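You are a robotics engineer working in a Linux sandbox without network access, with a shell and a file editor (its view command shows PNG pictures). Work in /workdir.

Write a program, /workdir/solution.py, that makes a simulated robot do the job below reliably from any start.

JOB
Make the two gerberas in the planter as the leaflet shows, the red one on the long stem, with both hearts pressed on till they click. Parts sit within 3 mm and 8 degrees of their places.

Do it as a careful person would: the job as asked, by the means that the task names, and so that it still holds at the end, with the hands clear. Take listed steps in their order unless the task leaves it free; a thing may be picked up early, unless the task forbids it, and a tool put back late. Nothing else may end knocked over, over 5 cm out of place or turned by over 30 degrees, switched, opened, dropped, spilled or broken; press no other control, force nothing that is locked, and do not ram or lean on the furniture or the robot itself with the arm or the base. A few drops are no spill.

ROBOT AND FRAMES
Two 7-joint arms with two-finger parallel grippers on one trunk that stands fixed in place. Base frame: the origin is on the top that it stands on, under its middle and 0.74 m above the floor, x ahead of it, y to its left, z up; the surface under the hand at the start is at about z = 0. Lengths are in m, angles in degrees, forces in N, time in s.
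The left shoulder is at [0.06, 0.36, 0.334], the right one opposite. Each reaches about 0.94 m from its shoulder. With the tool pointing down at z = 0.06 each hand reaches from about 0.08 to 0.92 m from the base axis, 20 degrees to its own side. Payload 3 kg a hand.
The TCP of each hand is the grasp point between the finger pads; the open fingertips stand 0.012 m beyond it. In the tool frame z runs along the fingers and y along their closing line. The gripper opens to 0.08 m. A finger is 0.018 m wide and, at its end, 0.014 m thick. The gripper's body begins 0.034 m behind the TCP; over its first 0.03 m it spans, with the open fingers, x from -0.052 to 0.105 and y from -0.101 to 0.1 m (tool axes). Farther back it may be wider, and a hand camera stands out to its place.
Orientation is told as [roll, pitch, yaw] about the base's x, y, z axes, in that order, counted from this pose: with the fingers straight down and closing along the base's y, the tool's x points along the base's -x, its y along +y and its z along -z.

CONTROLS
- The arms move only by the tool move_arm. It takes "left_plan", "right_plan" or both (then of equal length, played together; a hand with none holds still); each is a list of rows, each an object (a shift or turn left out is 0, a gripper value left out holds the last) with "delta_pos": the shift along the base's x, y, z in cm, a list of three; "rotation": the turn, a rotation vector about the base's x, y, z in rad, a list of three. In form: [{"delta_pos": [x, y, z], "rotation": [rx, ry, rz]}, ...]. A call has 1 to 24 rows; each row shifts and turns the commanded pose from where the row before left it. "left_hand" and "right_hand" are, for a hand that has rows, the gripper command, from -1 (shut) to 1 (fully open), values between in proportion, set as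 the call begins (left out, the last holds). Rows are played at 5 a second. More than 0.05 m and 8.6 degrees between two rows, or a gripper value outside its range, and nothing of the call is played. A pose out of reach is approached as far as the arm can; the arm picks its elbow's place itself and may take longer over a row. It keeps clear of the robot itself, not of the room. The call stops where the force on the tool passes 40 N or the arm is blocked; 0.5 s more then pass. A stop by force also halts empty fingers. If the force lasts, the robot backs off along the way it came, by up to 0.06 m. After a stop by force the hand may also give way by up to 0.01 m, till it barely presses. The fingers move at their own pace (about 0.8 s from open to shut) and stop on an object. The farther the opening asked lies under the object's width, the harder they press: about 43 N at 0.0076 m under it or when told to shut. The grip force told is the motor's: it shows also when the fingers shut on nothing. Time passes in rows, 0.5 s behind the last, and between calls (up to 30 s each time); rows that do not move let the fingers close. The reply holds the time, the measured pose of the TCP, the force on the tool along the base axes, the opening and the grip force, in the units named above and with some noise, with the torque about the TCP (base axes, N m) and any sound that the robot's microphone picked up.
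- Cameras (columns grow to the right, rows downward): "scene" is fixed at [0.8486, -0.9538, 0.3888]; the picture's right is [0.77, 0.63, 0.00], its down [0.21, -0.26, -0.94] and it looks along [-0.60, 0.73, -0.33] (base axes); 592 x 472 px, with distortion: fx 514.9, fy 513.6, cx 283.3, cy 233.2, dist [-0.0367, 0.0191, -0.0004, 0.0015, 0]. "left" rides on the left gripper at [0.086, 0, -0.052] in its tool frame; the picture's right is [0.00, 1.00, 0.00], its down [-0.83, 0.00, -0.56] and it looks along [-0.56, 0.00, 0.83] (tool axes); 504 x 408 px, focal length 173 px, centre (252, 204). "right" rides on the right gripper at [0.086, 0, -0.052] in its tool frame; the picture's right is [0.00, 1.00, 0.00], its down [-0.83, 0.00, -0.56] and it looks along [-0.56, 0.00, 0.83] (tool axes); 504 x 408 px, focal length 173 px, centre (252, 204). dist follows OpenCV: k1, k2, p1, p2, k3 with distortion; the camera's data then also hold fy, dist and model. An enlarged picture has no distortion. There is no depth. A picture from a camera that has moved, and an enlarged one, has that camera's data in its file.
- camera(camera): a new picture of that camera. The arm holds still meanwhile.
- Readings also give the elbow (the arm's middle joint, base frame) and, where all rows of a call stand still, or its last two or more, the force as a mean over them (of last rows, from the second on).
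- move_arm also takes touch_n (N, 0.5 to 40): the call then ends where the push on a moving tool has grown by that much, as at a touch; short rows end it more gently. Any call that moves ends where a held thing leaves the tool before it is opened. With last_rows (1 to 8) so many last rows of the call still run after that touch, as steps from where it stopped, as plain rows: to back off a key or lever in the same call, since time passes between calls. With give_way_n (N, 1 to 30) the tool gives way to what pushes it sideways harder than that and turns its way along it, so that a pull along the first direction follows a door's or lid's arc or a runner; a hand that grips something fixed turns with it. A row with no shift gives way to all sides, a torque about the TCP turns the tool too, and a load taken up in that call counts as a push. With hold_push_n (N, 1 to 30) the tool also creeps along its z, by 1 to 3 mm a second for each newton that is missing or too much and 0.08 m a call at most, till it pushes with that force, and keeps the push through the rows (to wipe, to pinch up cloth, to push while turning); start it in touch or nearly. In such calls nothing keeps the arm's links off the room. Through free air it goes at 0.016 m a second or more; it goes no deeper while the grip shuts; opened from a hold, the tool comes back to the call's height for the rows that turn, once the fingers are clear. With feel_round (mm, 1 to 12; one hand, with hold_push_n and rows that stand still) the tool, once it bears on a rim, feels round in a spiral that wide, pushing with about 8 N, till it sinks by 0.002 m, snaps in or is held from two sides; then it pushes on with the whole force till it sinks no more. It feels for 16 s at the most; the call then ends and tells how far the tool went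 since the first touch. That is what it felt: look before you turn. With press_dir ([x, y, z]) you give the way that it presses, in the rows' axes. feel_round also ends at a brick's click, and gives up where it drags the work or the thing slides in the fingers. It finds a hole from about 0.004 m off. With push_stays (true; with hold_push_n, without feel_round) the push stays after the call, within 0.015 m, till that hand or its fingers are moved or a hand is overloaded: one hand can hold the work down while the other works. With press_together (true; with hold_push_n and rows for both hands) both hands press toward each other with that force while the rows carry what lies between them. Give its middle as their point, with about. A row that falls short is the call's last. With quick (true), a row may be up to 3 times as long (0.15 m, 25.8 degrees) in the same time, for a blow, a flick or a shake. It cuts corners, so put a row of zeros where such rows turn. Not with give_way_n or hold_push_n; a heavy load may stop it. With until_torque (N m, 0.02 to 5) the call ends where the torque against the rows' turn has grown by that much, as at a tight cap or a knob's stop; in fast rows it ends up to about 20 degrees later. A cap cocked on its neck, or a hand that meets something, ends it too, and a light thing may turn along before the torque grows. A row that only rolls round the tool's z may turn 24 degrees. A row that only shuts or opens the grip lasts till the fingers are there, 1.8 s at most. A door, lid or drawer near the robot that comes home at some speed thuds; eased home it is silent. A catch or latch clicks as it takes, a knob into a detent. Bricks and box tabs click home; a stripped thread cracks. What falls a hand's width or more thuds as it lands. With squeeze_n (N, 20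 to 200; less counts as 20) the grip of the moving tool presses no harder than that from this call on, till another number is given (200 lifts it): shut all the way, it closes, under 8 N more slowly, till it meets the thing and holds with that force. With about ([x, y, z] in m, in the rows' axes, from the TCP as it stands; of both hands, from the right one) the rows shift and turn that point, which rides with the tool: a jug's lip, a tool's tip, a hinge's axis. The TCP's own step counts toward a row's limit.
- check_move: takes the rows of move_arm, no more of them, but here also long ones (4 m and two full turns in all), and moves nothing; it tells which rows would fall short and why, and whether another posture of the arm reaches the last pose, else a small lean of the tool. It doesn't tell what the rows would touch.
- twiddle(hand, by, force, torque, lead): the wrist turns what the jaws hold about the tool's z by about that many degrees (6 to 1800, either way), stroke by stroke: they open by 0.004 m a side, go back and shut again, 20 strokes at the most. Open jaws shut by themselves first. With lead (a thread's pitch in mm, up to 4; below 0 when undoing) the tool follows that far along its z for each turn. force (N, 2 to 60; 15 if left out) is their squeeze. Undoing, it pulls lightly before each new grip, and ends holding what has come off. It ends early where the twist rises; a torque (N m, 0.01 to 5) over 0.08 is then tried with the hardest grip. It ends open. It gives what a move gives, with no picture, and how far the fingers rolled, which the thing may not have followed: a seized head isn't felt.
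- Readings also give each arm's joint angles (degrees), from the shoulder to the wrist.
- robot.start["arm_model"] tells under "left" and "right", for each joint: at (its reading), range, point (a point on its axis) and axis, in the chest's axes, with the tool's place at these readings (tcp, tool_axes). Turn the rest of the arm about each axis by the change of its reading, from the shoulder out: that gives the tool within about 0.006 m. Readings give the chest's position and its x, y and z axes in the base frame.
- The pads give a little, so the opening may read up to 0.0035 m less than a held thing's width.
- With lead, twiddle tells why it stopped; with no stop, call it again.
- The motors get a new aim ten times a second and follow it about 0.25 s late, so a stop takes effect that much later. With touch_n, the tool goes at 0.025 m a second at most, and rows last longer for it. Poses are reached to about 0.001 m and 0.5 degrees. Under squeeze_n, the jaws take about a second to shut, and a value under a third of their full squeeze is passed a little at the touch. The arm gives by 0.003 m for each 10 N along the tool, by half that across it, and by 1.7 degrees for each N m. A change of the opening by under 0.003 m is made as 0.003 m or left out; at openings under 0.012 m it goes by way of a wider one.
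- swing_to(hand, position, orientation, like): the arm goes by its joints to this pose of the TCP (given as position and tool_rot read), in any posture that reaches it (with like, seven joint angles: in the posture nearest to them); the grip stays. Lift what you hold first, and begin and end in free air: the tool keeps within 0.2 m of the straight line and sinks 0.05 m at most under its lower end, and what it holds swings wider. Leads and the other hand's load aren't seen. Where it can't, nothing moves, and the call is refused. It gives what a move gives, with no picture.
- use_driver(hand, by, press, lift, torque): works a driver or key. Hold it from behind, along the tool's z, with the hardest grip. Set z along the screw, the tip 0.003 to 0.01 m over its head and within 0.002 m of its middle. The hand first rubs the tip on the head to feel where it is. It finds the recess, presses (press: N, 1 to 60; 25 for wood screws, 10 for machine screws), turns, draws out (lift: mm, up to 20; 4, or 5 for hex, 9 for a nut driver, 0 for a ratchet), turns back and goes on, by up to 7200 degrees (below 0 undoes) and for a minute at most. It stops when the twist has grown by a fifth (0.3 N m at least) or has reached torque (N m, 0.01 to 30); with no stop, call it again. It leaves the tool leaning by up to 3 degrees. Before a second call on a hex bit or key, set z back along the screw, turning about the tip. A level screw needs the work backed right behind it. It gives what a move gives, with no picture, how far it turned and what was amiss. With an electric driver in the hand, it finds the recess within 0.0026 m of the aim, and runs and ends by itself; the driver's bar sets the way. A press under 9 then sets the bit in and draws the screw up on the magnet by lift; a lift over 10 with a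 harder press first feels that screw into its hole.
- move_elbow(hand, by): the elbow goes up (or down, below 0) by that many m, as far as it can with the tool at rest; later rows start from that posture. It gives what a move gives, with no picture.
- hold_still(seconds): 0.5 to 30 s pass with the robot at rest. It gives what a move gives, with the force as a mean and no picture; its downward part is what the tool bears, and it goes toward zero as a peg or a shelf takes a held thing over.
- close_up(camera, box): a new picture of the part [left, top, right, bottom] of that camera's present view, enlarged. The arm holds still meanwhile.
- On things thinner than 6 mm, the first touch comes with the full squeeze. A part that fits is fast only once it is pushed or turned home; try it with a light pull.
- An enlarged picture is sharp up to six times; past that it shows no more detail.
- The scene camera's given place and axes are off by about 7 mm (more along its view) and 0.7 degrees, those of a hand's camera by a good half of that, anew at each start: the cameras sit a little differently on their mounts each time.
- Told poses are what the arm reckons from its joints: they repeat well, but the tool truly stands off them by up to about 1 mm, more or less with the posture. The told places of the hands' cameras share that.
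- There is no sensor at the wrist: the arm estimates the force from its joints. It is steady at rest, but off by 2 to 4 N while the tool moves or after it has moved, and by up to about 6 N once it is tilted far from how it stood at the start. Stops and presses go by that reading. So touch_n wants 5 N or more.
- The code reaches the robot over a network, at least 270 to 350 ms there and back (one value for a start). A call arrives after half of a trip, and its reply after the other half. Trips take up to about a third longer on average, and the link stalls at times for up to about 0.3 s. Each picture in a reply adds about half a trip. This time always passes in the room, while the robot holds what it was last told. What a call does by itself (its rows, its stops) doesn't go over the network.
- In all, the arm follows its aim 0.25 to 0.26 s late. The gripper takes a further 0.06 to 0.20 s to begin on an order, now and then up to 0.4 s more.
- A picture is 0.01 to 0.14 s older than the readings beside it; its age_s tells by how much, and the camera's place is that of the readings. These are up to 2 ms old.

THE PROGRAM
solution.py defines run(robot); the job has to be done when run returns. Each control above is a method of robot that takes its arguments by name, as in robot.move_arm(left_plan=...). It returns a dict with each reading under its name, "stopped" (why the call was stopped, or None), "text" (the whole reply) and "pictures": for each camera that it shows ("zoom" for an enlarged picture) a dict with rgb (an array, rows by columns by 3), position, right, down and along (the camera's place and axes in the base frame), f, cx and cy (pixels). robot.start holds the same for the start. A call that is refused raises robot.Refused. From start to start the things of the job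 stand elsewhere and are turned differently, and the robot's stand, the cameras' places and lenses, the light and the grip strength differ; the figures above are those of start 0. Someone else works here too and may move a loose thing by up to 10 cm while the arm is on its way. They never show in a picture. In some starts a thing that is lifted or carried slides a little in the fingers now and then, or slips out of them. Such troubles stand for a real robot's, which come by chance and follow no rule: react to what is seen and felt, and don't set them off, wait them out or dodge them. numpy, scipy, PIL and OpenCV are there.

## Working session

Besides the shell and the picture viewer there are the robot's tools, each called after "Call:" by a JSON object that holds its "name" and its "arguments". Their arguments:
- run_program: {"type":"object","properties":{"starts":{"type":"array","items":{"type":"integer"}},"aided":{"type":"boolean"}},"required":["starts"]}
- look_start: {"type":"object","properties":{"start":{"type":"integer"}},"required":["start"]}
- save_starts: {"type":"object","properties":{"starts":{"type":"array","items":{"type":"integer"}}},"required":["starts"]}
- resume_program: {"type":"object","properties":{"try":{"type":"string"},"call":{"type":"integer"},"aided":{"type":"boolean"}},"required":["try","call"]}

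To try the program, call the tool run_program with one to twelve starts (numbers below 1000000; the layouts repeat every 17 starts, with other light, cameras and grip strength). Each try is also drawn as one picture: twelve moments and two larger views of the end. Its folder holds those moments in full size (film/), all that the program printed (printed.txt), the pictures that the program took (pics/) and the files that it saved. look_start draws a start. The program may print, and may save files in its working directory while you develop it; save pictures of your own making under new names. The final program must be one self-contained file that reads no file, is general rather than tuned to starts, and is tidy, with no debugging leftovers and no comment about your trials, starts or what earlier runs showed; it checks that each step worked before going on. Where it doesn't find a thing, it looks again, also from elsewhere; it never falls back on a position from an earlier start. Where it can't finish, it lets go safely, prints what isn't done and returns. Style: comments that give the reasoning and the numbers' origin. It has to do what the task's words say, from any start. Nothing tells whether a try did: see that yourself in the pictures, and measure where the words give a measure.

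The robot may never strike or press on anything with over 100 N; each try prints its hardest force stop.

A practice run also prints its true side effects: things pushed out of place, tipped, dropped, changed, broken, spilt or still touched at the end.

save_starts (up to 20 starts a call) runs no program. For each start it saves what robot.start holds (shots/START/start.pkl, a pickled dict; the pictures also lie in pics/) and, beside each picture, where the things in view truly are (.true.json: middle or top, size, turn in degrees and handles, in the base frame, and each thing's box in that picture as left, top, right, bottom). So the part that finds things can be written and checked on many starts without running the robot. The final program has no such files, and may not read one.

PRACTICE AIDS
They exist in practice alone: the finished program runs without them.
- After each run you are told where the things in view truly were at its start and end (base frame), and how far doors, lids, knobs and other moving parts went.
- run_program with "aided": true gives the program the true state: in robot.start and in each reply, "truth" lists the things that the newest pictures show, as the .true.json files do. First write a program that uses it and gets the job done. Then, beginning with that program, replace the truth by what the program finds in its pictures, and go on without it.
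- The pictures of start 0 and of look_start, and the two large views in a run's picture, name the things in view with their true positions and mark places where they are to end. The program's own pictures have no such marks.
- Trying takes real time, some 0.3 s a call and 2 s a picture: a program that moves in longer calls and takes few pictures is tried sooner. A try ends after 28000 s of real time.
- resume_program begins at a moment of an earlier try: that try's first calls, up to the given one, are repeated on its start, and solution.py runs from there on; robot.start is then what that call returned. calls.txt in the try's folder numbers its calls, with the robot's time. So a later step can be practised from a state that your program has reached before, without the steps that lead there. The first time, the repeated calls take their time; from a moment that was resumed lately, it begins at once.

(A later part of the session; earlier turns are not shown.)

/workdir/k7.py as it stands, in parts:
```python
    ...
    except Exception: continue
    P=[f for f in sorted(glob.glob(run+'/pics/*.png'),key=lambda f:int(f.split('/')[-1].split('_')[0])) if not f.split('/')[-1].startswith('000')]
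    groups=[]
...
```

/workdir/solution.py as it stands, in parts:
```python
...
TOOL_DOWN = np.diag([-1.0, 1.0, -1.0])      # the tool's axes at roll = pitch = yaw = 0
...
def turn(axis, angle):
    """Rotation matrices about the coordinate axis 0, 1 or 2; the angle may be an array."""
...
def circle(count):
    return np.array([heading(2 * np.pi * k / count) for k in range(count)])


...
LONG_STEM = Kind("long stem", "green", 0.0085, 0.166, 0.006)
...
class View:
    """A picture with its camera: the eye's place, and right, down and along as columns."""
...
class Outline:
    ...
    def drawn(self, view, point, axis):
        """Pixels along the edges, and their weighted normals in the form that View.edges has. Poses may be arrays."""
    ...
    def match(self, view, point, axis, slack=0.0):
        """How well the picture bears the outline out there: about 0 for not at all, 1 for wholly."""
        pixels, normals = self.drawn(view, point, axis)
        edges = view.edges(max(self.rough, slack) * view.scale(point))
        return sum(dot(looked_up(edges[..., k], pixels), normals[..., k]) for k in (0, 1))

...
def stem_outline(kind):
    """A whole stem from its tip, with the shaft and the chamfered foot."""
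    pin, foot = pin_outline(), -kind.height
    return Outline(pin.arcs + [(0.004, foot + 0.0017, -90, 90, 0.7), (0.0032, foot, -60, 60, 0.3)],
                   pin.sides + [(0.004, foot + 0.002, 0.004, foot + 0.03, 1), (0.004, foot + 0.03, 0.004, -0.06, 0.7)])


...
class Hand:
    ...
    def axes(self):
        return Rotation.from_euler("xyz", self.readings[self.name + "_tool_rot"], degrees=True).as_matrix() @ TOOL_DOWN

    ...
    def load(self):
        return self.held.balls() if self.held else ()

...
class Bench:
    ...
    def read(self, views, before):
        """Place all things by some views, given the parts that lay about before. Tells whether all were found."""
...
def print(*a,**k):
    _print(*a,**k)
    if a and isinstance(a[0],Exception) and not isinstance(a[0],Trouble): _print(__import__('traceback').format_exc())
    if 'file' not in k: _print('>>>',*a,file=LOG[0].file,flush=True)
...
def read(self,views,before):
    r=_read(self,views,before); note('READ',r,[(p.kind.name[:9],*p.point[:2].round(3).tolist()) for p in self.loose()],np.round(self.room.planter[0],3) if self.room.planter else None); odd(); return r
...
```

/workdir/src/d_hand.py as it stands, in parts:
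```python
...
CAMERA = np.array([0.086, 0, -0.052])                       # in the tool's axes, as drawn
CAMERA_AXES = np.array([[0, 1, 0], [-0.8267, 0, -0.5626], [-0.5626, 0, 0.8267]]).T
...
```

```bash
cd /workdir && python3 -c "
from PIL import Image
ims=[Image.open(f'runs/046_start182/pics/{n}_zoom.png') for n in (492,493,494)]
w=sum(i.width for i in ims); o=Image.new('RGB',(w,ims[0].height)); x=0
for i in ims: o.paste(i,(x,0)); x+=i.width
o.save('/tmp/m.png')
"; grep -n "SLIDE" runs/04[2-6]_*/log.txt | awk -F'[][]' '{print $2, "|", $4}' | awk '{ if (($3>3)||($3<-3)) print }' | head -20; cat dev_truth.py | head -60
```

```text
 0.1  0.4 15.5 | -0.3  0.4  0. 
 0.  -0.   6.5 | 0. 0. 0.
 0.1 -0.3 10.8 |  0.4 -0.3 -0. 
-0.  -0.   3.6 | 0. 0. 0.
-1.8  0.   3.3 | 0. 0. 0.
-0.   0.   4.7 | 0. 0. 0.
-1.   0.   3.7 | 0. 0. 0.
0.  0.  4.5 | 0. 0. 0.
 0.  -0.1 11.3 |  0.2 -0.   0. 
-0.   0.   3.4 | 0. 0. 0.
0. 0. 5. | 0. 0. 0.
 0.  -0.1  7.8 |  0.2  0.  -0. 
0.  0.  7.5 | -0.1  0.1  0. 
-0.  -0.1 17.5 | -0.4 -0.   0. 
0.  0.  3.9 | 0. 0. 0.
-0.   0.   4.2 | 0. 0. 0.
 0.1  0.8 17.8 | 3.9 0.5 0.1

# ---- development only: the room from the true state
NAMES={'short green stem':SHORT_STEM,'long green stem':LONG_STEM,'green sepal ring':SEPAL,'large yellow petal ring':LARGE_YELLOW,'large red petal ring':LARGE_RED,'small yellow petal ring':SMALL_YELLOW,'small red petal ring':SMALL_RED,'brown flower heart':HEART}
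def room_from_truth(job,T,first=True):
    room=job.room
    for t in T:
        c=np.array(t['centre']); yaw=np.radians(t['yaw'])
        if t['name']=='leaflet':
            back=heading(yaw+np.pi/2); back*=np.sign(back@c)
            room.leaflet=(level(c)-back*0.0965,back,0.215)
        elif t['name']=='stick planter':
            if room.planter is None or apart(room.planter[0],c)>0.004:
                room.planter=(level(c)+UP*.052,yaw)
                s=[room.planter[0]+k*0.0595*heading(yaw) for k in(-1,1)]
                job.sockets=sorted(s,key=lambda p:p[1])
        elif t['name']=='stem block': room.block=(level(c)+UP*.03,yaw)
        elif t['name'] in NAMES:
            k=NAMES[t['name']]; p=level(c)+UP*k.height
            if t['foot_top_z'][0]>0.01 or t['tilt']>10: continue
            old=[o for o in job.loose(k) if apart(o.point,p)<0.12]
            if old and (not first or min(apart(o.point,p) for o in old)<.01): min(old,key=lambda o:apart(o.point,p)).point=p
            elif not any(h.held and h.held.kind is k and apart(h.tcp,p)<0.02 for h in job.hands): room.parts.append(Part(k,p))
    if first:
        m,b,_=room.leaflet; pts=[p.point for p in room.parts]+[m+k*.21*np.cross(UP,b) for k in(-1,1)]+[h.arm.shoulder for h in job.hands]
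        job.table=cv2.convexHull(np.array(pts,np.float32)[:,:2].copy())
```

View /tmp/m.png

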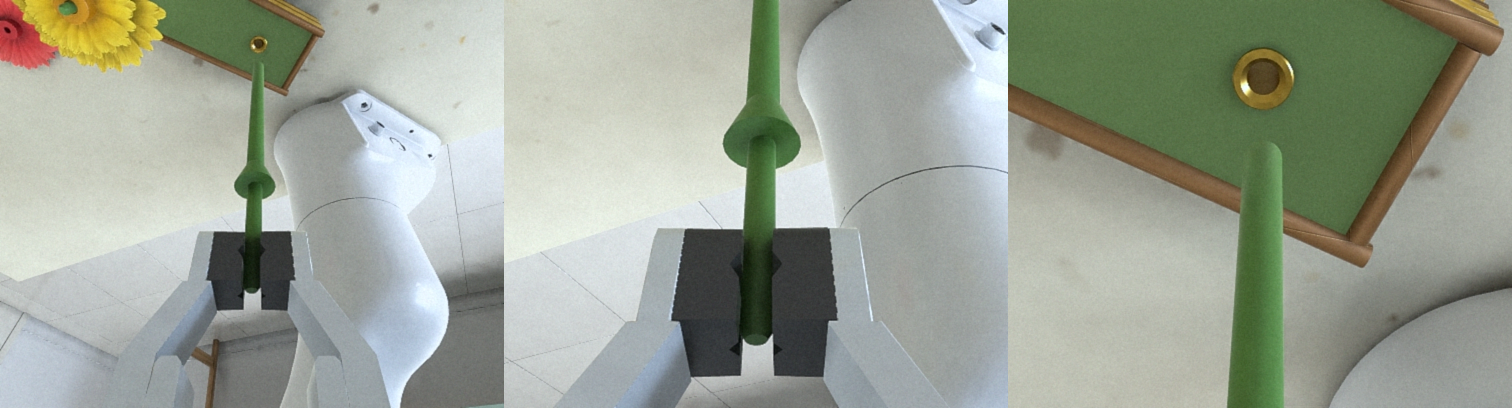

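```bash
cd /workdir && cat dev_run.py; cat runs/046_start182/pics/493_zoom.json; grep -n "def as_gripped" -A22 src/*.py; grep -n "def stands" -A6 src/*.py; grep -n "class Part" -A45 src/b_plan.py
```

```text
import sys
def note(*a): print(*a,file=LOG[0].file,flush=True)
LOG=[]
_print=print
def print(*a,**k):
    _print(*a,**k)
    if a and isinstance(a[0],Exception) and not isinstance(a[0],Trouble): _print(__import__('traceback').format_exc())
    if 'file' not in k: _print('>>>',*a,file=LOG[0].file,flush=True)
_sight=Outline.sight
def sight(self,view,point,axis,reach):
    ray,m=_sight(self,view,point,axis,reach); d=point-view.eye; off=ray*(d@axis/(ray@axis))-d; who=sys._getframe(1).f_code.co_name
    LOG[0].cases.append(dict(pic=LOG[0].pics,eye=view.eye,axes=view.axes,f=view.f,middle=view.middle,point=point,axis=axis,reach=reach,who=who,match=m,outline=(self.arcs,self.sides,self.rough,self.leaning)))
    note('   sight %.2f'%m,(off*1000).round(1),who); return ray,m
Outline.sight=sight
def odd():
    for t in LOG[0].truth or []:
        if t['name'] in NAMES and t['tilt']>3: note('>>> odd',t['name'],t['centre'],'yaw',t['yaw'],'tilt',t['tilt'],t['foot_top_z'])
_read=Bench.read
def read(self,views,before):
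    r=_read(self,views,before); note('READ',r,[(p.kind.name[:9],*p.point[:2].round(3).tolist()) for p in self.loose()],np.round(self.room.planter[0],3) if self.room.planter else None); odd(); return r
Bench.read=read
_pick=Job.pick
def pick(self,part,g): note('PICK',part.kind.name,part.point.round(3),g.hand.name,'worth %.3f'%g.worth,'pitch %.2f'%upright_pitch(g.held),g.direct,'tilt %.0f'%np.degrees(np.arccos(part.axis[2]))); return _pick(self,part,g)
Job.pick=pick
_rem=Hand.remeasure
def remeasure(self):
    p,a=self.held.point.copy(),self.held.axis.copy(); _rem(self)
    note('SLIDE',((self.held.point-p)*1000).round(1),np.degrees(self.held.axis-a).round(1))
Hand.remeasure=remeasure
_lower=Job.lower
def lower(self,hand,mouth,depth):
    n=LOG[0].n; _lower(self,hand,mouth,depth); note('SHORT',hand.held.kind.name,round(1000*(hand.carried().foot()[2]-mouth[2]+depth),1),'calls',LOG[0].n-n,'off',(1000*(hand.carried().foot()-mouth)[:2]).round(1))
Job.lower=lower
_run=run
def run(robot):
    LOG.append(Logged(robot)); LOG[0].cases=[]
    try: _run(LOG[0])
    finally: pickle.dump(LOG[0].cases,open('cases.pkl','wb'))
_best=Search.best
def best(self,place,reach):
    s,p=_best(self,place,reach); note('>>> SEARCH',self.kind.name,place.round(3),'score %.2f'%s,p.middle().round(3),'tilt %.0f'%np.degrees(np.arccos(p.axis[2])),'pics',LOG[0].pics); odd()
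    r=self.room; pickle.dump(dict(kind=self.kind.name,aim=place,reach=reach,views=[dict(jpg=cv2.imencode('.png',v.rgb)[1],eye=v.eye,axes=v.axes,f=v.f,middle=v.middle) for v in self.views],
        state=dict(leaflet=r.leaflet,planter=r.planter,block=r.block,parts=[(p.kind.name,p.point,p.axis) for p in r.parts])),open('search%d.pkl'%LOG[0].n,'wb'))
    return s,p
Search.best=best
{"position": [0.2278, 0.1578, 0.3192], "right": [-0.9394, -0.3428, -0.0002], "down": [-0.2831, 0.7755, 0.5643], "along": [-0.1933, 0.5302, -0.8255], "f": 538.2, "cx": 269.3, "cy": 39.9, "age_s": 0.099}src/b_plan.py:76:def as_gripped(kind, pitch, shift=0.0, lowest=None):
src/b_plan.py-77-    """Where a standing part is to lie in the tool's axes, for a tool at this pitch.
src/b_plan.py-78-
src/b_plan.py-79-    With a shift along the closing line, the hand keeps off something and one finger sweeps the part in."""
src/b_plan.py-80-    axis = np.array([np.sin(pitch), 0, -np.cos(pitch)])
src/b_plan.py-81-    if kind in STEMS:
src/b_plan.py-82-        return Part(kind, 0.018 * axis, axis)       # the pads then lie wholly on the pin and leave the collar in view
src/b_plan.py-83-    # The fingers' lowest corner stays just over the table or the petals. A leaning finger
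src/b_plan.py-84-    # is shifted, so that its 18 mm wide end crosses the part's axis nearer to that corner.
src/b_plan.py-85-    lowest = lowest or (0.0025 if kind is HEART else PETALS + 0.0008)
src/b_plan.py-86-    inset = 0.009 - 0.0045 * min(abs(pitch) / 0.45, 1)
src/b_plan.py-87-    crossing = np.array([np.sign(pitch) * (inset - 0.009), shift, 0.012])
src/b_plan.py-88-    return Part(kind, crossing + axis * (kind.height - lowest - inset * abs(np.sin(pitch))), axis)
src/b_plan.py-89-
src/b_plan.py-90-
src/b_plan.py-91-def by_the_corners(kind):
src/b_plan.py-92-    """More such places, for getting at a ring or heart where every millimetre counts: the fingers
src/b_plan.py-93-    stay higher up, with 4 mm of their width past the part's axis and their opening used to within 3 mm."""
src/b_plan.py-94-    grips = [as_gripped(kind, 0, shift, lowest=0.006 if kind is HEART else 0.007) for shift in (0, 0.023, -0.023)]
src/b_plan.py-95-    return [Part(kind, held.point + [off, 0, 0], held.axis) for held in grips for off in (-0.005, 0.005)]
src/b_plan.py-96-
src/b_plan.py-97-
src/b_plan.py-98-def by_the_hub(kind, lean):
src/b_plan.py:50:    def stands(self):
src/b_plan.py-51-        """Whether it is as the kit lays it out: upright, with its foot at the table."""
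src/b_plan.py-52-        return self.axis[2] > 0.999 and self.foot()[2] < 0.001
src/b_plan.py-53-
src/b_plan.py-54-    def distance(self, points):
src/b_plan.py-55-        if self.kind in STEMS:
src/b_plan.py-56-            return to_rod(points, self.foot(), self.point, 0.007)
36:class Part:
37-    """A part of the kit: the middle of its top, and the way that its top faces."""
38-
39-    def __init__(self, kind, point, axis=UP, sure=True):
40-        self.kind, self.point, self.axis = kind, np.array(point, float), np.array(axis, float)
41-        self.width = kind.width     # between the fingers
42-        self.sure = sure            # false after a fall or a move, until it has been looked at from close by
43-
44-    def foot(self):
45-        return self.point - self.axis * self.kind.height
46-
47-    def middle(self):
48-        return self.point - self.axis * self.kind.height / 2
49-
50-    def stands(self):
51-        """Whether it is as the kit lays it out: upright, with its foot at the table."""
52-        return self.axis[2] > 0.999 and self.foot()[2] < 0.001
53-
54-    def distance(self, points):
55-        if self.kind in STEMS:
56-            return to_rod(points, self.foot(), self.point, 0.007)
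57-        return np.minimum(to_drum(points, self.foot(), self.kind.width / 2, self.kind.height, self.axis),
58-                          to_drum(points, self.foot(), self.kind.radius, PETALS, self.axis))
59-
60-    def corners(self):
61-        rim = circle(12) @ tipped(self.axis).T * (self.kind.radius + 0.004)
62-        return np.vstack([self.point + rim, self.foot() + rim])
63-
64-    def balls(self):
65-        if self.kind in STEMS:
66-            return [(*p, 0.009) for p in np.linspace(self.foot() + 0.008 * self.axis, self.point, 9)]
67-        rim = circle(10) @ tipped(self.axis).T
68-        return [(*p, 0.009) for p in self.foot() + 0.005 * self.axis + rim * (self.kind.radius - 0.008)]
69-
70-
71-def upright_pitch(held):
72-    """The tool's pitch at which a held part stands upright."""
73-    return np.arctan2(held.axis[0], -held.axis[2])
74-
75-
76-def as_gripped(kind, pitch, shift=0.0, lowest=None):
77-    """Where a standing part is to lie in the tool's axes, for a tool at this pitch.
78-
79-    With a shift along the closing line, the hand keeps off something and one finger sweeps the part in."""
80-    axis = np.array([np.sin(pitch), 0, -np.cos(pitch)])
81-    if kind in STEMS:
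```

```bash
cd /workdir && cat > v1.py <<'E'
import pickle,json,numpy as np,cv2,sys
from PIL import Image
exec(open('runs/046_start182/solution.py').read().split('# ---- development only')[0])
d='runs/046_start182/'
cases=pickle.load(open(d+'cases.pkl','rb'))
# the camera's seat from a case of the right hand
import glob
pics=sorted(glob.glob(d+'pics/*.png'))[3:]
c=[c for c in cases if c['pic']==128][0]
j=json.load(open(pics[127].replace('.png','.json')))
A=np.column_stack([j['right'],j['down'],j['along']]); shift=(c['eye']-j['position'])@A; R=A.T@c['axes']
print(pics[127],shift,Rotation.from_matrix(R).as_rotvec())
def view(n):
    j=json.load(open(d+f'pics/{n}_zoom.json')); j['rgb']=np.array(Image.open(d+f'pics/{n}_zoom.png').convert('RGB'))
    A=np.column_stack([j['right'],j['down'],j['along']]); return View(j,j['position']+A@shift,A@R)
tcp=np.array([0.1991,0.2387,0.2686]); axes=Rotation.from_euler('xyz',[0,-.2,110],degrees=True).as_matrix()@TOOL_DOWN
o=stem_outline(LONG_STEM); v=view(492)
np.set_printoptions(linewidth=200,precision=2,suppress=True)
L=np.arange(-0.004,0.022,0.002); print(L*1000)
for sw in np.arange(-6,6.1,1):
    axis=turn(1,np.radians(sw))@np.array([0,0,-1.]); tips=tcp+(L[:,None]*axis)@axes.T
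    print(sw,o.match(v,tips,axes@axis))
out=[]
for sw,l in((0,.018),(-3.9,0.0002),(3.9,0.0002)):
    axis=turn(1,np.radians(sw))@np.array([0,0,-1.]); row=[]
    for n in(492,493,494):
        v=view(n); im=v.rgb.copy()
        for u,w in o.drawn(v,tcp+axes@(l*axis),axes@axis)[0]: cv2.circle(im,(int(round(u)),int(round(w))),1,(255,0,255),-1)
        row.append(im)
    out.append(np.hstack(row))
Image.fromarray(np.vstack(out)).save('/tmp/m.png')
E
python3 v1.py
```

```text
runs/046_start182/pics/508_zoom.png [ 0.00433198 -0.0031037   0.00411299] [-0.01061636 -0.01172115  0.00514549]
[-4. -2.  0.  2.  4.  6.  8. 10. 12. 14. 16. 18. 20.]
-6.0 [0.35 0.4  0.37 0.35 0.35 0.29 0.28 0.31 0.32 0.3  0.29 0.33 0.32]
-5.0 [0.32 0.35 0.38 0.35 0.34 0.27 0.27 0.3  0.31 0.31 0.31 0.34 0.32]
-4.0 [0.27 0.29 0.34 0.32 0.32 0.24 0.25 0.29 0.29 0.27 0.3  0.32 0.31]
-3.0 [0.2  0.24 0.27 0.28 0.28 0.21 0.21 0.25 0.24 0.24 0.27 0.28 0.26]
-2.0 [0.13 0.17 0.2  0.25 0.24 0.18 0.16 0.21 0.19 0.19 0.24 0.22 0.22]
-1.0 [0.09 0.14 0.15 0.21 0.2  0.14 0.11 0.17 0.15 0.14 0.2  0.17 0.17]
0.0 [0.08 0.12 0.13 0.18 0.18 0.12 0.08 0.13 0.11 0.09 0.18 0.13 0.14]
1.0 [0.01 0.04 0.06 0.14 0.19 0.11 0.07 0.11 0.09 0.06 0.16 0.09 0.09]
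2.0 [0.   0.03 0.06 0.11 0.13 0.05 0.03 0.1  0.08 0.04 0.14 0.07 0.07]
3.0 [-0.01  0.    0.    0.07  0.15  0.09  0.05  0.06  0.04  0.02  0.12  0.06  0.06]
4.0 [-0.1  -0.09 -0.03  0.06  0.12  0.04  0.03  0.09  0.09  0.02  0.08  0.04  0.05]
5.0 [-0.03 -0.05 -0.06 -0.03  0.03  0.02  0.04  0.07  0.06  0.01  0.11  0.05  0.05]
6.0 [ 0.05  0.05  0.02  0.03  0.07  0.02  0.   -0.    0.02  0.    0.08  0.02  0.05]
```

View /tmp/m.png

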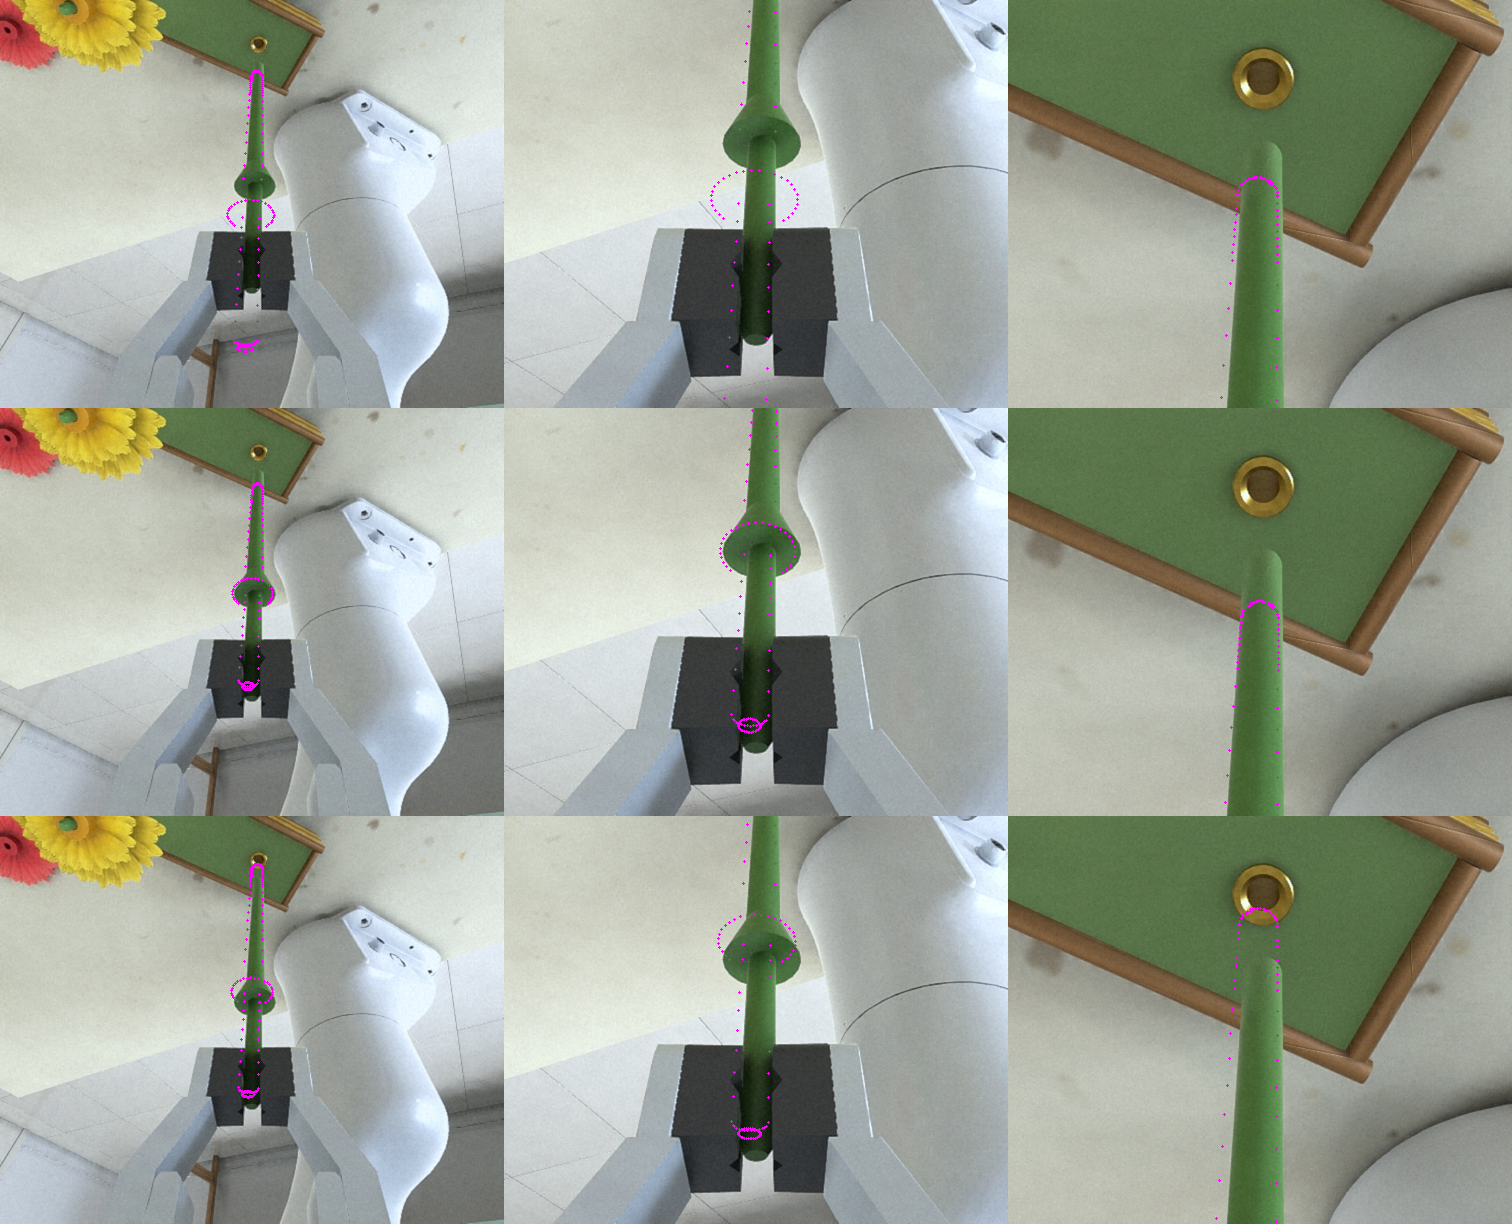

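```bash
cd /workdir && python3 - <<'E'
s=open('v1.py').read()
s=s.replace("shift=(c['eye']-j['position'])@A;","shift=(c['eye']-np.array([0.1409,0.081,0.1141])-A@(CAMERA@CAMERA_AXES))@A;")
s=s.replace("return View(j,j['position']+A@shift,A@R)","print(j['position']-tcp-A@(CAMERA@CAMERA_AXES),np.degrees(Rotation.from_matrix(A@(axes@CAMERA_AXES).T).as_rotvec())); return View(j,tcp+A@(CAMERA@CAMERA_AXES)+A@shift,A@R)")
s=s.replace("(-3.9,0.0002),(3.9,0.0002)","(0,0.003),(-3.9,0.0002)")
s=s.replace("precision=2","precision=4").replace("print(sw,o.match(v,tips,axes@axis))","print(sw,o.match(v,tips,axes@axis).round(2))")
open('v1.py','w').write(s)
E
python3 v1.py
```

```text
runs/046_start182/pics/508_zoom.png [ 0.00454543 -0.0037467   0.00425015] [-0.01061636 -0.01172115  0.00514549]
[-7.9825750e-04 -1.1823200e-05 -1.0258469e-03] [-0.07757031 -0.04123528  0.04200263]
[-4. -2.  0.  2.  4.  6.  8. 10. 12. 14. 16. 18. 20.]
-6.0 [0.39 0.47 0.43 0.39 0.41 0.36 0.35 0.33 0.36 0.34 0.32 0.33 0.33]
-5.0 [0.38 0.43 0.48 0.4  0.42 0.34 0.35 0.34 0.37 0.35 0.35 0.35 0.35]
-4.0 [0.36 0.39 0.49 0.41 0.43 0.35 0.36 0.33 0.36 0.33 0.35 0.37 0.38]
-3.0 [0.32 0.34 0.44 0.44 0.43 0.35 0.35 0.33 0.35 0.33 0.34 0.36 0.35]
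-2.0 [0.25 0.29 0.36 0.45 0.42 0.33 0.32 0.31 0.33 0.3  0.33 0.33 0.33]
-1.0 [0.21 0.25 0.28 0.4  0.39 0.3  0.28 0.29 0.29 0.26 0.31 0.3  0.3 ]
0.0 [0.24 0.26 0.26 0.36 0.4  0.28 0.25 0.26 0.25 0.23 0.28 0.26 0.27]
1.0 [0.15 0.19 0.24 0.35 0.47 0.3  0.24 0.24 0.23 0.2  0.26 0.23 0.24]
2.0 [0.15 0.16 0.19 0.25 0.38 0.25 0.26 0.29 0.25 0.18 0.25 0.2  0.21]
3.0 [0.1  0.1  0.12 0.2  0.37 0.26 0.2  0.17 0.19 0.2  0.29 0.19 0.2 ]
4.0 [-0.01  0.04  0.09  0.16  0.28  0.21  0.19  0.21  0.2   0.13  0.19  0.15  0.21]
5.0 [ 0.   -0.01 -0.02  0.03  0.19  0.21  0.17  0.15  0.15  0.13  0.22  0.15  0.15]
6.0 [0.14 0.09 0.05 0.06 0.16 0.14 0.1  0.1  0.14 0.11 0.18 0.13 0.15]
[-0.0008 -0.     -0.001 ] [-0.0776 -0.0412  0.042 ]
[-0.0008 -0.     -0.0012] [-0.0721 -0.0383  0.0475]
[-0.0008 -0.     -0.0012] [-0.0721 -0.0383  0.0475]
[-0.0008 -0.     -0.001 ] [-0.0776 -0.0412  0.042 ]
[-0.0008 -0.     -0.0012] [-0.0721 -0.0383  0.0475]
[-0.0008 -0.     -0.0012] [-0.0721 -0.0383  0.0475]
[-0.0008 -0.     -0.001 ] [-0.0776 -0.0412  0.042 ]
[-0.0008 -0.     -0.0012] [-0.0721 -0.0383  0.0475]
[-0.0008 -0.     -0.0012] [-0.0721 -0.0383  0.0475]
```

View /tmp/m.png

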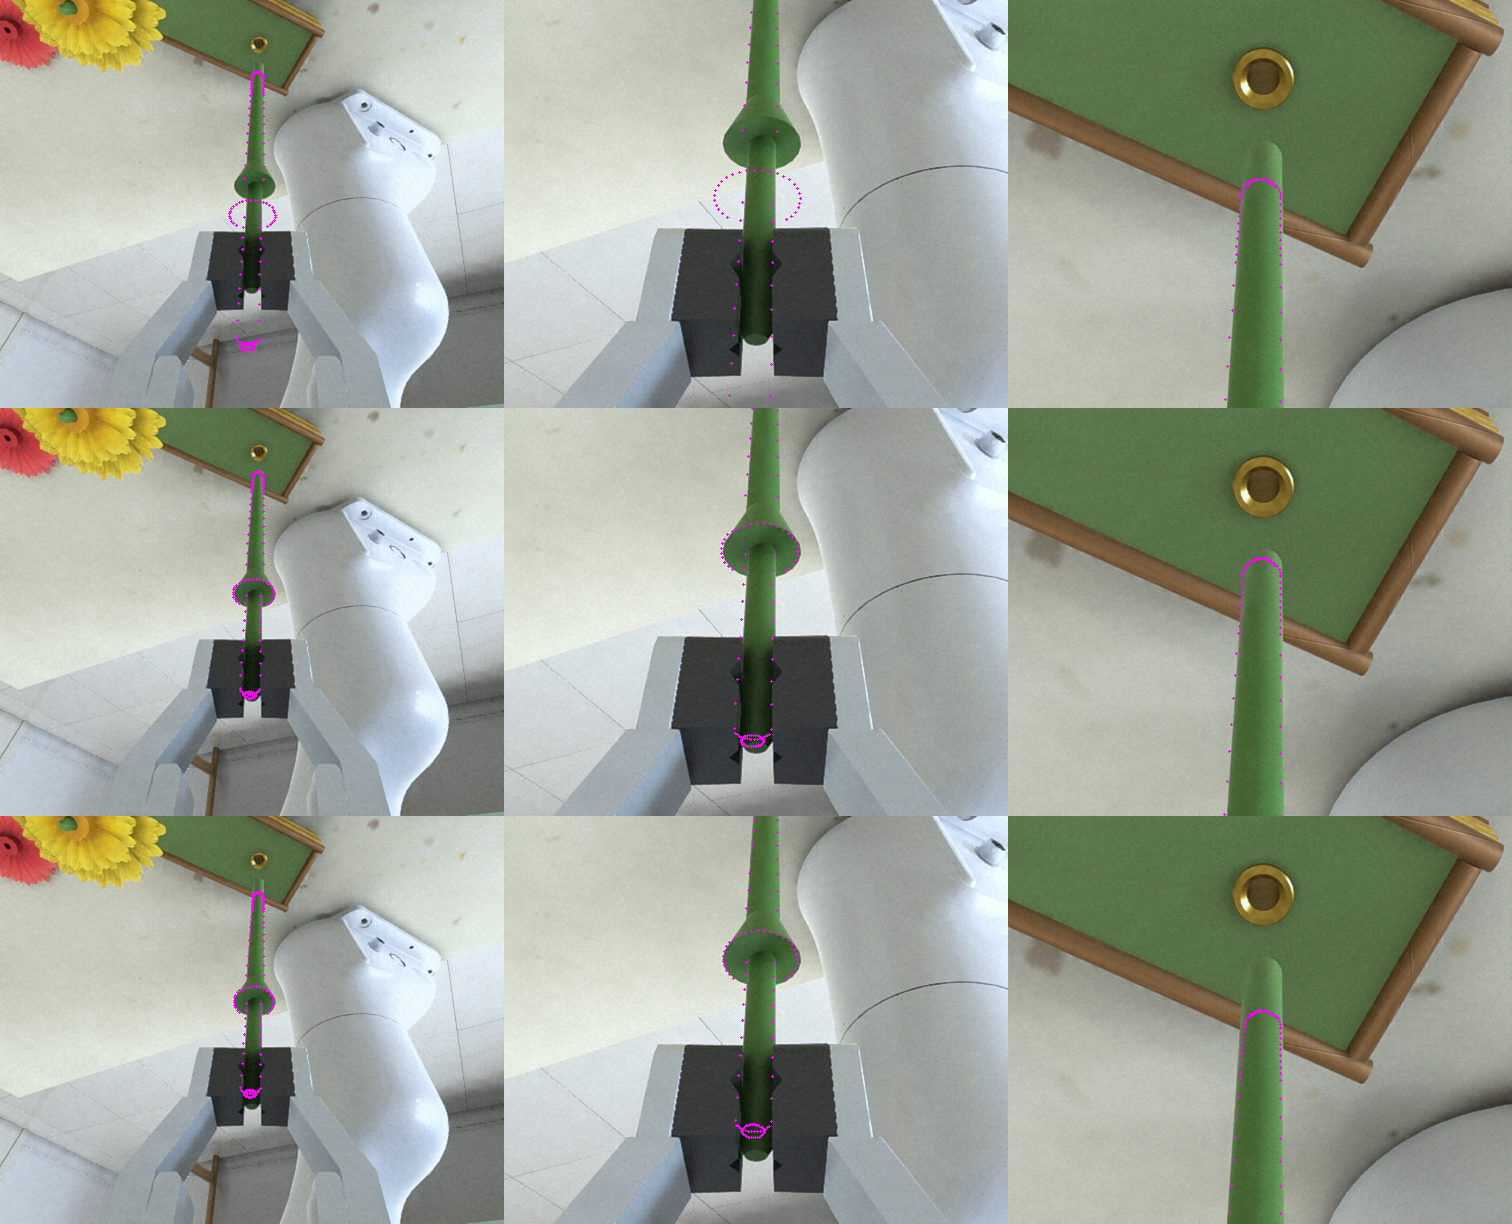

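```bash
cd /workdir && sed -n 1,35p src/b_plan.py; sed -n 98,343p src/b_plan.py; cat ed.py
```

```text
# ---------------------------------------------------------------- the things

# Sizes as the kit measures in enlarged pictures; width is what the fingers close on.
Kind = namedtuple("Kind", "name colour radius height width")
SHORT_STEM = Kind("short stem", "green", 0.0085, 0.131, 0.006)
LONG_STEM = Kind("long stem", "green", 0.0085, 0.166, 0.006)
SEPAL = Kind("sepal ring", "green", 0.0265, 0.011, 0.019)
LARGE_YELLOW = Kind("large yellow ring", "yellow", 0.0455, 0.011, 0.019)
LARGE_RED = Kind("large red ring", "red", 0.0455, 0.011, 0.019)
SMALL_YELLOW = Kind("small yellow ring", "yellow", 0.0325, 0.011, 0.019)
SMALL_RED = Kind("small red ring", "red", 0.0325, 0.011, 0.019)
HEART = Kind("heart", "brown", 0.0142, 0.014, 0.028)
STEMS = (SHORT_STEM, LONG_STEM)
COLOURS = ("yellow", "red")
# The leaflet's steps, each for the yellow and then the red flower: the hand then meets less in its way.
STEPS = (STEMS, (SEPAL, SEPAL), (LARGE_YELLOW, LARGE_RED), (SMALL_YELLOW, SMALL_RED), (HEART, HEART))
KINDS = tuple(dict.fromkeys(kind for step in STEPS for kind in step))

JAWS = 0.08             # the gripper's full opening

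# Measured like the kit: length, width and height of the planter and of the block that the stems stand in.
PLANTER = np.array([0.214, 0.074, 0.052])
BLOCK = np.array([0.17, 0.06, 0.03])
SOCKET_DEPTH = 0.032
PETALS = 0.004          # how thick a ring is beside its hub
PIN = 0.041             # a stem's thin end above its collar, which takes the rings and the heart
HEART_TRAVEL = 0.003    # how far above its seat a heart bears until it is pressed
LEAFLET_WIDTH, LEAFLET_HEIGHT, LEAFLET_DEPTH = 0.42, 0.265, 0.19
LEAFLET_LEAN = np.radians(30)
# The strip along the wall, behind the leaflet's lower edge, where things like tape and pens are kept.
STORE_FRONT, STORE_HEIGHT = 0.09, 0.11


def by_the_hub(kind, lean):
    """Where a fallen ring or heart is to lie, whose height is known only to 2 mm."""
    return as_gripped(kind, lean, lowest=0.0035 if kind is HEART else PETALS + 0.0022)


def upside_down(kind, lean):
    """The same for one that lies on its head, and is taken across its whole width."""
    upright = as_gripped(kind, lean, lowest=0.0022)
    held = Part(kind, upright.foot(), -upright.axis)
    held.width = min(2 * kind.radius, JAWS)
    if held.width == JAWS:
        # A large ring is wider than the jaws. It is wedged between their edges, with its middle 15 mm beyond these.
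        held.point += (0.015 + 0.009 * np.cos(lean) ** 2) * np.cross(held.axis, CLOSING) * np.sign(lean or 1)
    return held


def by_the_shaft(kind, pitch):
    """The same for a stem that lies flat. The pitch is that at which it would stand upright."""
    axis = np.array([np.sin(pitch), 0, -np.cos(pitch)])
    held = Part(kind, np.array([0, 0, 0.0075]) + kind.height / 2 * axis, axis)
    held.width = 0.008
    return held


def box_corners(box, size):
    corners = np.array([(x, y, z) for x in (-0.5, 0.5) for y in (-0.5, 0.5) for z in (-1, 0)])
    return box[0] + corners * size @ turn(2, box[1]).T


class Room:
    """What stands on the table, as far as it is known."""

    def __init__(self):
        self.leaflet = None     # middle of its lower edge, the way to the wall, half its width
        self.planter = None     # middle of its top, yaw
        self.block = None
        self.parts = []
        self.floor = 0.0        # the height to keep above

    def without(self, parts):
        room = copy(self)
        room.parts = [part for part in self.parts if part not in parts]
        return room

    def leaflet_corners(self):
        middle, back, half = self.leaflet
        slope = LEAFLET_HEIGHT * (UP + back * np.tan(LEAFLET_LEAN))
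        sideways = half * np.cross(UP, back)
        return np.array([middle + up * slope + side * sideways for up in (0.02, 1) for side in (-1, 1)])

    def to_leaflet(self, points):
        """Distance to the leaflet, its prop and the strip along the wall."""
        middle, back, half = self.leaflet
        p = points - middle
        face = p[..., 2] * np.sin(LEAFLET_LEAN) - p @ back * np.cos(LEAFLET_LEAN)
        sheet = np.maximum.reduce([face, p[..., 2] - LEAFLET_HEIGHT, abs(p @ np.cross(UP, back)) - half]) - 0.004
        return np.minimum(sheet, np.maximum(STORE_FRONT - p @ back, p[..., 2] - STORE_HEIGHT))

    def to_wall(self, points):
        """Distance to the wall behind the leaflet, which may stand 7 degrees askew to it."""
        middle, back, _ = self.leaflet
        p = points - middle
        return LEAFLET_DEPTH - p @ back - 0.12 * abs(p @ np.cross(UP, back))

    def ground(self, places):
        """The height of the table, the planter or the block at these places."""
        return np.maximum.reduce([size[2] * (to_box(level(places), level(box[0]), turn(2, box[1]), size / 2) < 0)
                                  for box, size in ((self.planter, PLANTER), (self.block, BLOCK)) if box])

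    def distance(self, points, skip=()):
        found = [to_mast(points), self.to_leaflet(points)]
        for box, size in ((self.planter, PLANTER), (self.block, BLOCK)):
            if box is not None and not any(box is other for other in skip):
                found.append(to_box(points, level(box[0]) + UP * size[2] / 2, turn(2, box[1]), size / 2))
        found += [part.distance(points) for part in self.parts if not any(part is other for other in skip)]
        return np.minimum.reduce(found)


# ---------------------------------------------------------------- planning

AMPLE = 0.03            # a gap that covers swing_to's landing up to 5 degrees off the posture asked
SCANT = 0.002           # the least gap at a place that has been measured from close by
PLAY = 0.08             # joints keep this far (4.5 degrees) off their stops, lest the arm swing its elbow to help them
YAWS = np.radians(np.arange(0, 360, 5))

# axes: the ways that the tool may be turned. places and aside give, for such axes, the TCP places that
# must be and one that had better be clear; watched, a place that the camera should see in the end.
# scene: what gaps() has to know.
Route = namedtuple("Route", "axes places scene aside watched", defaults=(None, None))
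Posture = namedtuple("Posture", "worth gap q axes")


def between_balls(points, radii, others, other_radii):
    """For each ball, the gap to the nearest of some other balls (leading dimensions broadcast)."""
    square = dot(points, points)[..., None] + dot(others, others)[..., None, :]
    square = square - 2 * points @ np.swapaxes(others, -1, -2)
    return (np.sqrt(np.maximum(square, 0)) - other_radii).min(-1) - radii


def gaps(room, hand, q, load=(), skip=(), opening=None, other_q=None, low=False):
    """The least gap between an arm in postures q and everything else.

    Without other_q, only that of the other arm counts which can't be turned away.
    With low, the fingers and their load may come down to the table."""
    arm, other = hand.arm, hand.other.arm
    balls, radii, link = arm.balls(q, hand.opening if opening is None else opening, load)
    b, r, k = balls[..., link >= 2, :], radii[link >= 2], link[link >= 2]
    # The wall can't be nearer than the shoulders' own room for turning.
    slack = max(0.2 - min(room.to_wall(arm.shoulder), room.to_wall(other.shoulder)), 0)
    gap = np.minimum.reduce([room.distance(b, skip), room.to_wall(b) + slack,
                             to_plinth(b, arm.shoulder), to_plinth(b, other.shoulder)]) - r
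    # The table's height is certain, and so is the hand's at the end of a route.
    height = b[..., 2] - room.floor - r
    gap = np.minimum(gap, np.where(low & (k >= 5), 3 * height - 2 * SCANT + (k >= 7), height))
    # The guard is no solid thing: within 7 mm it may refuse a move, beyond that it needs no margin to speak of.
    # It leaves the load alone.
    guard = np.minimum(to_guard(b, arm.shoulder), to_guard(b, other.shoulder)) - r
    gap = np.minimum(gap, np.where((k >= 5) & (k <= 7), np.maximum(3 * (guard - 0.006), 0.5 * guard), 1))
    # Between the arms the guard wants some 13 mm.
    if other_q is None:
        gap = np.minimum(gap, to_rod(b, other.shoulder - 0.2 * UP, other.shoulder, 0.085) - r)
    else:
        gap = np.minimum(gap, between_balls(b, r, *other.balls(other_q, JAWS)[:2]) - 0.013)
    own = between_balls(b[..., k >= 4, :], r[k >= 4], balls[..., link <= 1, :], radii[link <= 1])
    # A folded forearm may lie close along the shoulder, as the joints alone decide that gap.
    own = np.where(k[k >= 4] == 4, 3 * own + 0.003, own)
    # The arm may shift its elbow a little as it sees fit, so the links round it need 1 cm more.
    return np.minimum((gap - 0.01 * (k <= 3)).min(-1), own.min(-1))


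def postures(room, hand, route):
    """Postures for following a route, the best first."""
    steep = (route.axes[:, 2, 2] < -0.5).all()
    swivels = np.radians([0, -15, 15, -30, 30, -50, 50] if steep else np.arange(-180, 180, 20))
    axes, swivel = np.repeat(route.axes, len(swivels), 0), np.tile(swivels, len(route.axes))
    places = np.array([np.broadcast_to(place, (len(axes), 3)) for place in route.places(axes)])
    q, free = hand.arm.solve(places[0], axes, swivel)
    ok = free > PLAY
    if not ok.any():
        return []
    q, axes, swivel, free = [q[ok]], axes[ok], swivel[ok], free[ok]
    for shift in np.diff(places[:, ok], axis=0):
        moved, play = hand.arm.track(q[-1], shift)
        q, free = q + [moved], np.minimum(free, play)
    q = np.array(q)
    gap = np.where(free > PLAY, np.minimum(gaps(room, hand, q, low=True, **route.scene).min(0), 0.06), -1)
    if route.watched:
        sight = np.linspace(route.watched(axes), places[-1, ok] + axes @ CAMERA, 20)
        gap[room.distance(sight, route.scene["skip"]).min(0) < 0] /= 4
    # Where this step has gone wrong before, and within some 25 degrees of that, the gap is trusted less.
    for place, turned in hand.shunned:
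        alike = np.exp(-(np.linalg.norm(axes - turned, axis=(1, 2)) / 0.6) ** 2)
        gap *= 0.25 ** (alike * (np.linalg.norm(places[-1, ok] - place, axis=1) < 0.03))
    # With its elbow high, the arm has the most room.
    sag = abs(swivel) + 0.7 * abs(q[-1, :, 4]) if steep else 4 * (0.65 - hand.arm.frames(q[-1])[3][0][:, 2])
    worth = (np.minimum(gap, AMPLE) + 0.1 * gap + 0.03 * np.minimum(free, 0.3)
             - 0.008 * sag - 0.0005 * abs(q[0, :, 6] - hand.q[6]))
    if route.aside:
        extra, free = hand.arm.track(q[0], route.aside(axes) - places[0, ok])
        worth += 0.4 * np.clip(gaps(room, hand, extra, low=True, **route.scene), 0, 0.02) * (free > PLAY)
    return [Posture(worth[i], gap[i], q[:, i], axes[i]) for i in np.argsort(-worth) if gap[i] > SCANT]


def high_stations(arm, rolls):
    """Postures with the tool pointing down from above the flowers, all round the shoulder."""
    stations = []
    for angle in np.radians(np.arange(-150, 151, 25)):
        ring = level(arm.shoulder) + np.array([r * heading(angle) + z * UP for r in (0.36, 0.52) for z in (0.3, 0.45)])
        solved, free = arm.solve(ring, tool_axes(angle), np.zeros(1))
        stations += [np.append(q[:6], q7) for q in solved[free > PLAY] for q7 in rolls]
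    return np.array(stations)


def joint_path(room, hand, goal, **scene):
    """Postures that lead to the goal by straight moves of the joints, or None.

    The direct move is tried first; else the shortest way over stations: above both ends, high above
    the table, and with some joints moved sooner than others. Only the legs that the search asks for are checked."""
    arm, start = hand.arm, hand.q
    scene = dict(scene, other_q=hand.other.q)
    stations = [start, goal]
    for q in (start, goal):
        tcp, axes = arm.frames(q)[6]
        ups = np.array([way * height for way in (UP, -axes[:, 2]) for height in (0.06, 0.13, 0.24)])
        for solved, free in (arm.solve(tcp + ups[:, None], axes, np.array([-0.5, 0, 0.5])),
                             arm.track(q + np.zeros((6, 1)), ups)):
            stations += list(solved[free > PLAY])
    uneven = start + (goal - start) * np.random.default_rng(0).random((60, 7))
    stations = np.vstack([stations, high_stations(arm, (start[6], goal[6])), uneven])
    own_gap = gaps(room, hand, stations, **scene)
    for margin in (AMPLE, 0.018, 0.008):
        keep = np.flatnonzero((own_gap > margin) | (np.arange(len(stations)) < 2))
        nodes, need = stations[keep], np.minimum(own_gap[keep] - 0.003, margin)
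        cost = np.linalg.norm((nodes[:, None] - nodes) * [1, 1, 0.7, 0.7, 0.4, 0.4, 0.2], axis=-1) + 0.3
        checked = set()
        for _ in range(300):
            length, before = dijkstra(cost, indices=1, return_predecessors=True)
            if not np.isfinite(length[0]):
                break
            way = [0]
            while way[-1] != 1:
                way.append(before[way[-1]])
            for i, j in zip(way, way[1:]):
                if (i, j) not in checked:
                    line = np.linspace(nodes[i], nodes[j], int(abs(nodes[i] - nodes[j]).max() / 0.04) + 2)
                    # A tight end excuses a tight gap only near itself.
                    travel = np.linspace(0, cost[i, j] - 0.3, len(line))
                    least = np.minimum(np.minimum(need[i] + 0.04 * travel, need[j] + 0.04 * travel[::-1]), margin)
                    if (gaps(room, hand, line, **scene) < least).any():
                        cost[i, j] = cost[j, i] = 0         # 0 means no leg
                        break
                    checked.add((i, j))
            else:
                return nodes[way[1:]]
    return None


def arms_apart(hand, q, theirs):
    """For each ball of an arm in postures q, its gap to the other arm in any of its postures."""
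    others, other_radii, link = hand.other.arm.balls(theirs)
    others, other_radii = others[:, link >= 2].reshape(-1, 3), np.tile(other_radii[link >= 2], len(theirs))
    return between_balls(*hand.arm.balls(q, JAWS)[:2], others, other_radii)


def in_its_sweep(hand, q):
    """Whether an arm in postures q is within 4 cm of where the other shoulder (0.13 m wide of its axis) turns."""
    balls, radii, _ = hand.arm.balls(q, JAWS)
    shoulder = hand.other.arm.shoulder
    return (to_rod(balls, shoulder - 0.05 * UP, shoulder + 0.1 * UP, 0.13) - radii).min(-1) < 0.04


def held_high(q1, q7=0.0):
    """The arm raised over its shoulder, with the tool pointing down from 0.76 m: above all the work."""
    return np.array([q1, -0.15, 0, 1.0, 0, np.pi - 0.85, q7])


def rest_postures(room, hand, keep_clear):
    """Postures in which an idle arm waits, best first, with their gaps to the other arm's postures.
    What matters most is that the wide shoulder turns its narrow side to the work."""
    q = np.array([held_high(q1) for q1 in np.radians(np.arange(-130, 131, 10))])
    free = gaps(room, hand, q, other_q=hand.other.q, opening=JAWS)
    each = arms_apart(hand, q, keep_clear)
    # The shoulder (the first 8 balls) can't get far away; the rest of the arm should.
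    worth = (np.minimum(each.min(1), 0.05) + 0.2 * np.minimum(each[:, 8:].min(1), 0.15) + 0.3 * np.minimum(free, 0.05)
             - 0.004 * abs(q[:, 0] - hand.q[0]))
    return [(q[i], each[i].min()) for i in np.argsort(-worth) if free[i] > 0.01]
def sub(f,a,b,n=1):
    s=open(f).read(); assert s.count(a)>=1,(f,a); assert n==0 or s.count(a)==1,(f,a,'many'); open(f,'w').write(s.replace(a,b))
def between(f,a,b,new):
    s=open(f).read(); i=s.index(a); j=s.index(b,i) if b else len(s); open(f,'w').write(s[:i]+new+s[j:])
A='src/a_kin.py'; B='src/b_plan.py'; C='src/c_fit.py'; H='src/d_hand.py'; F='src/e_find.py'; J='src/f_job.py'
```

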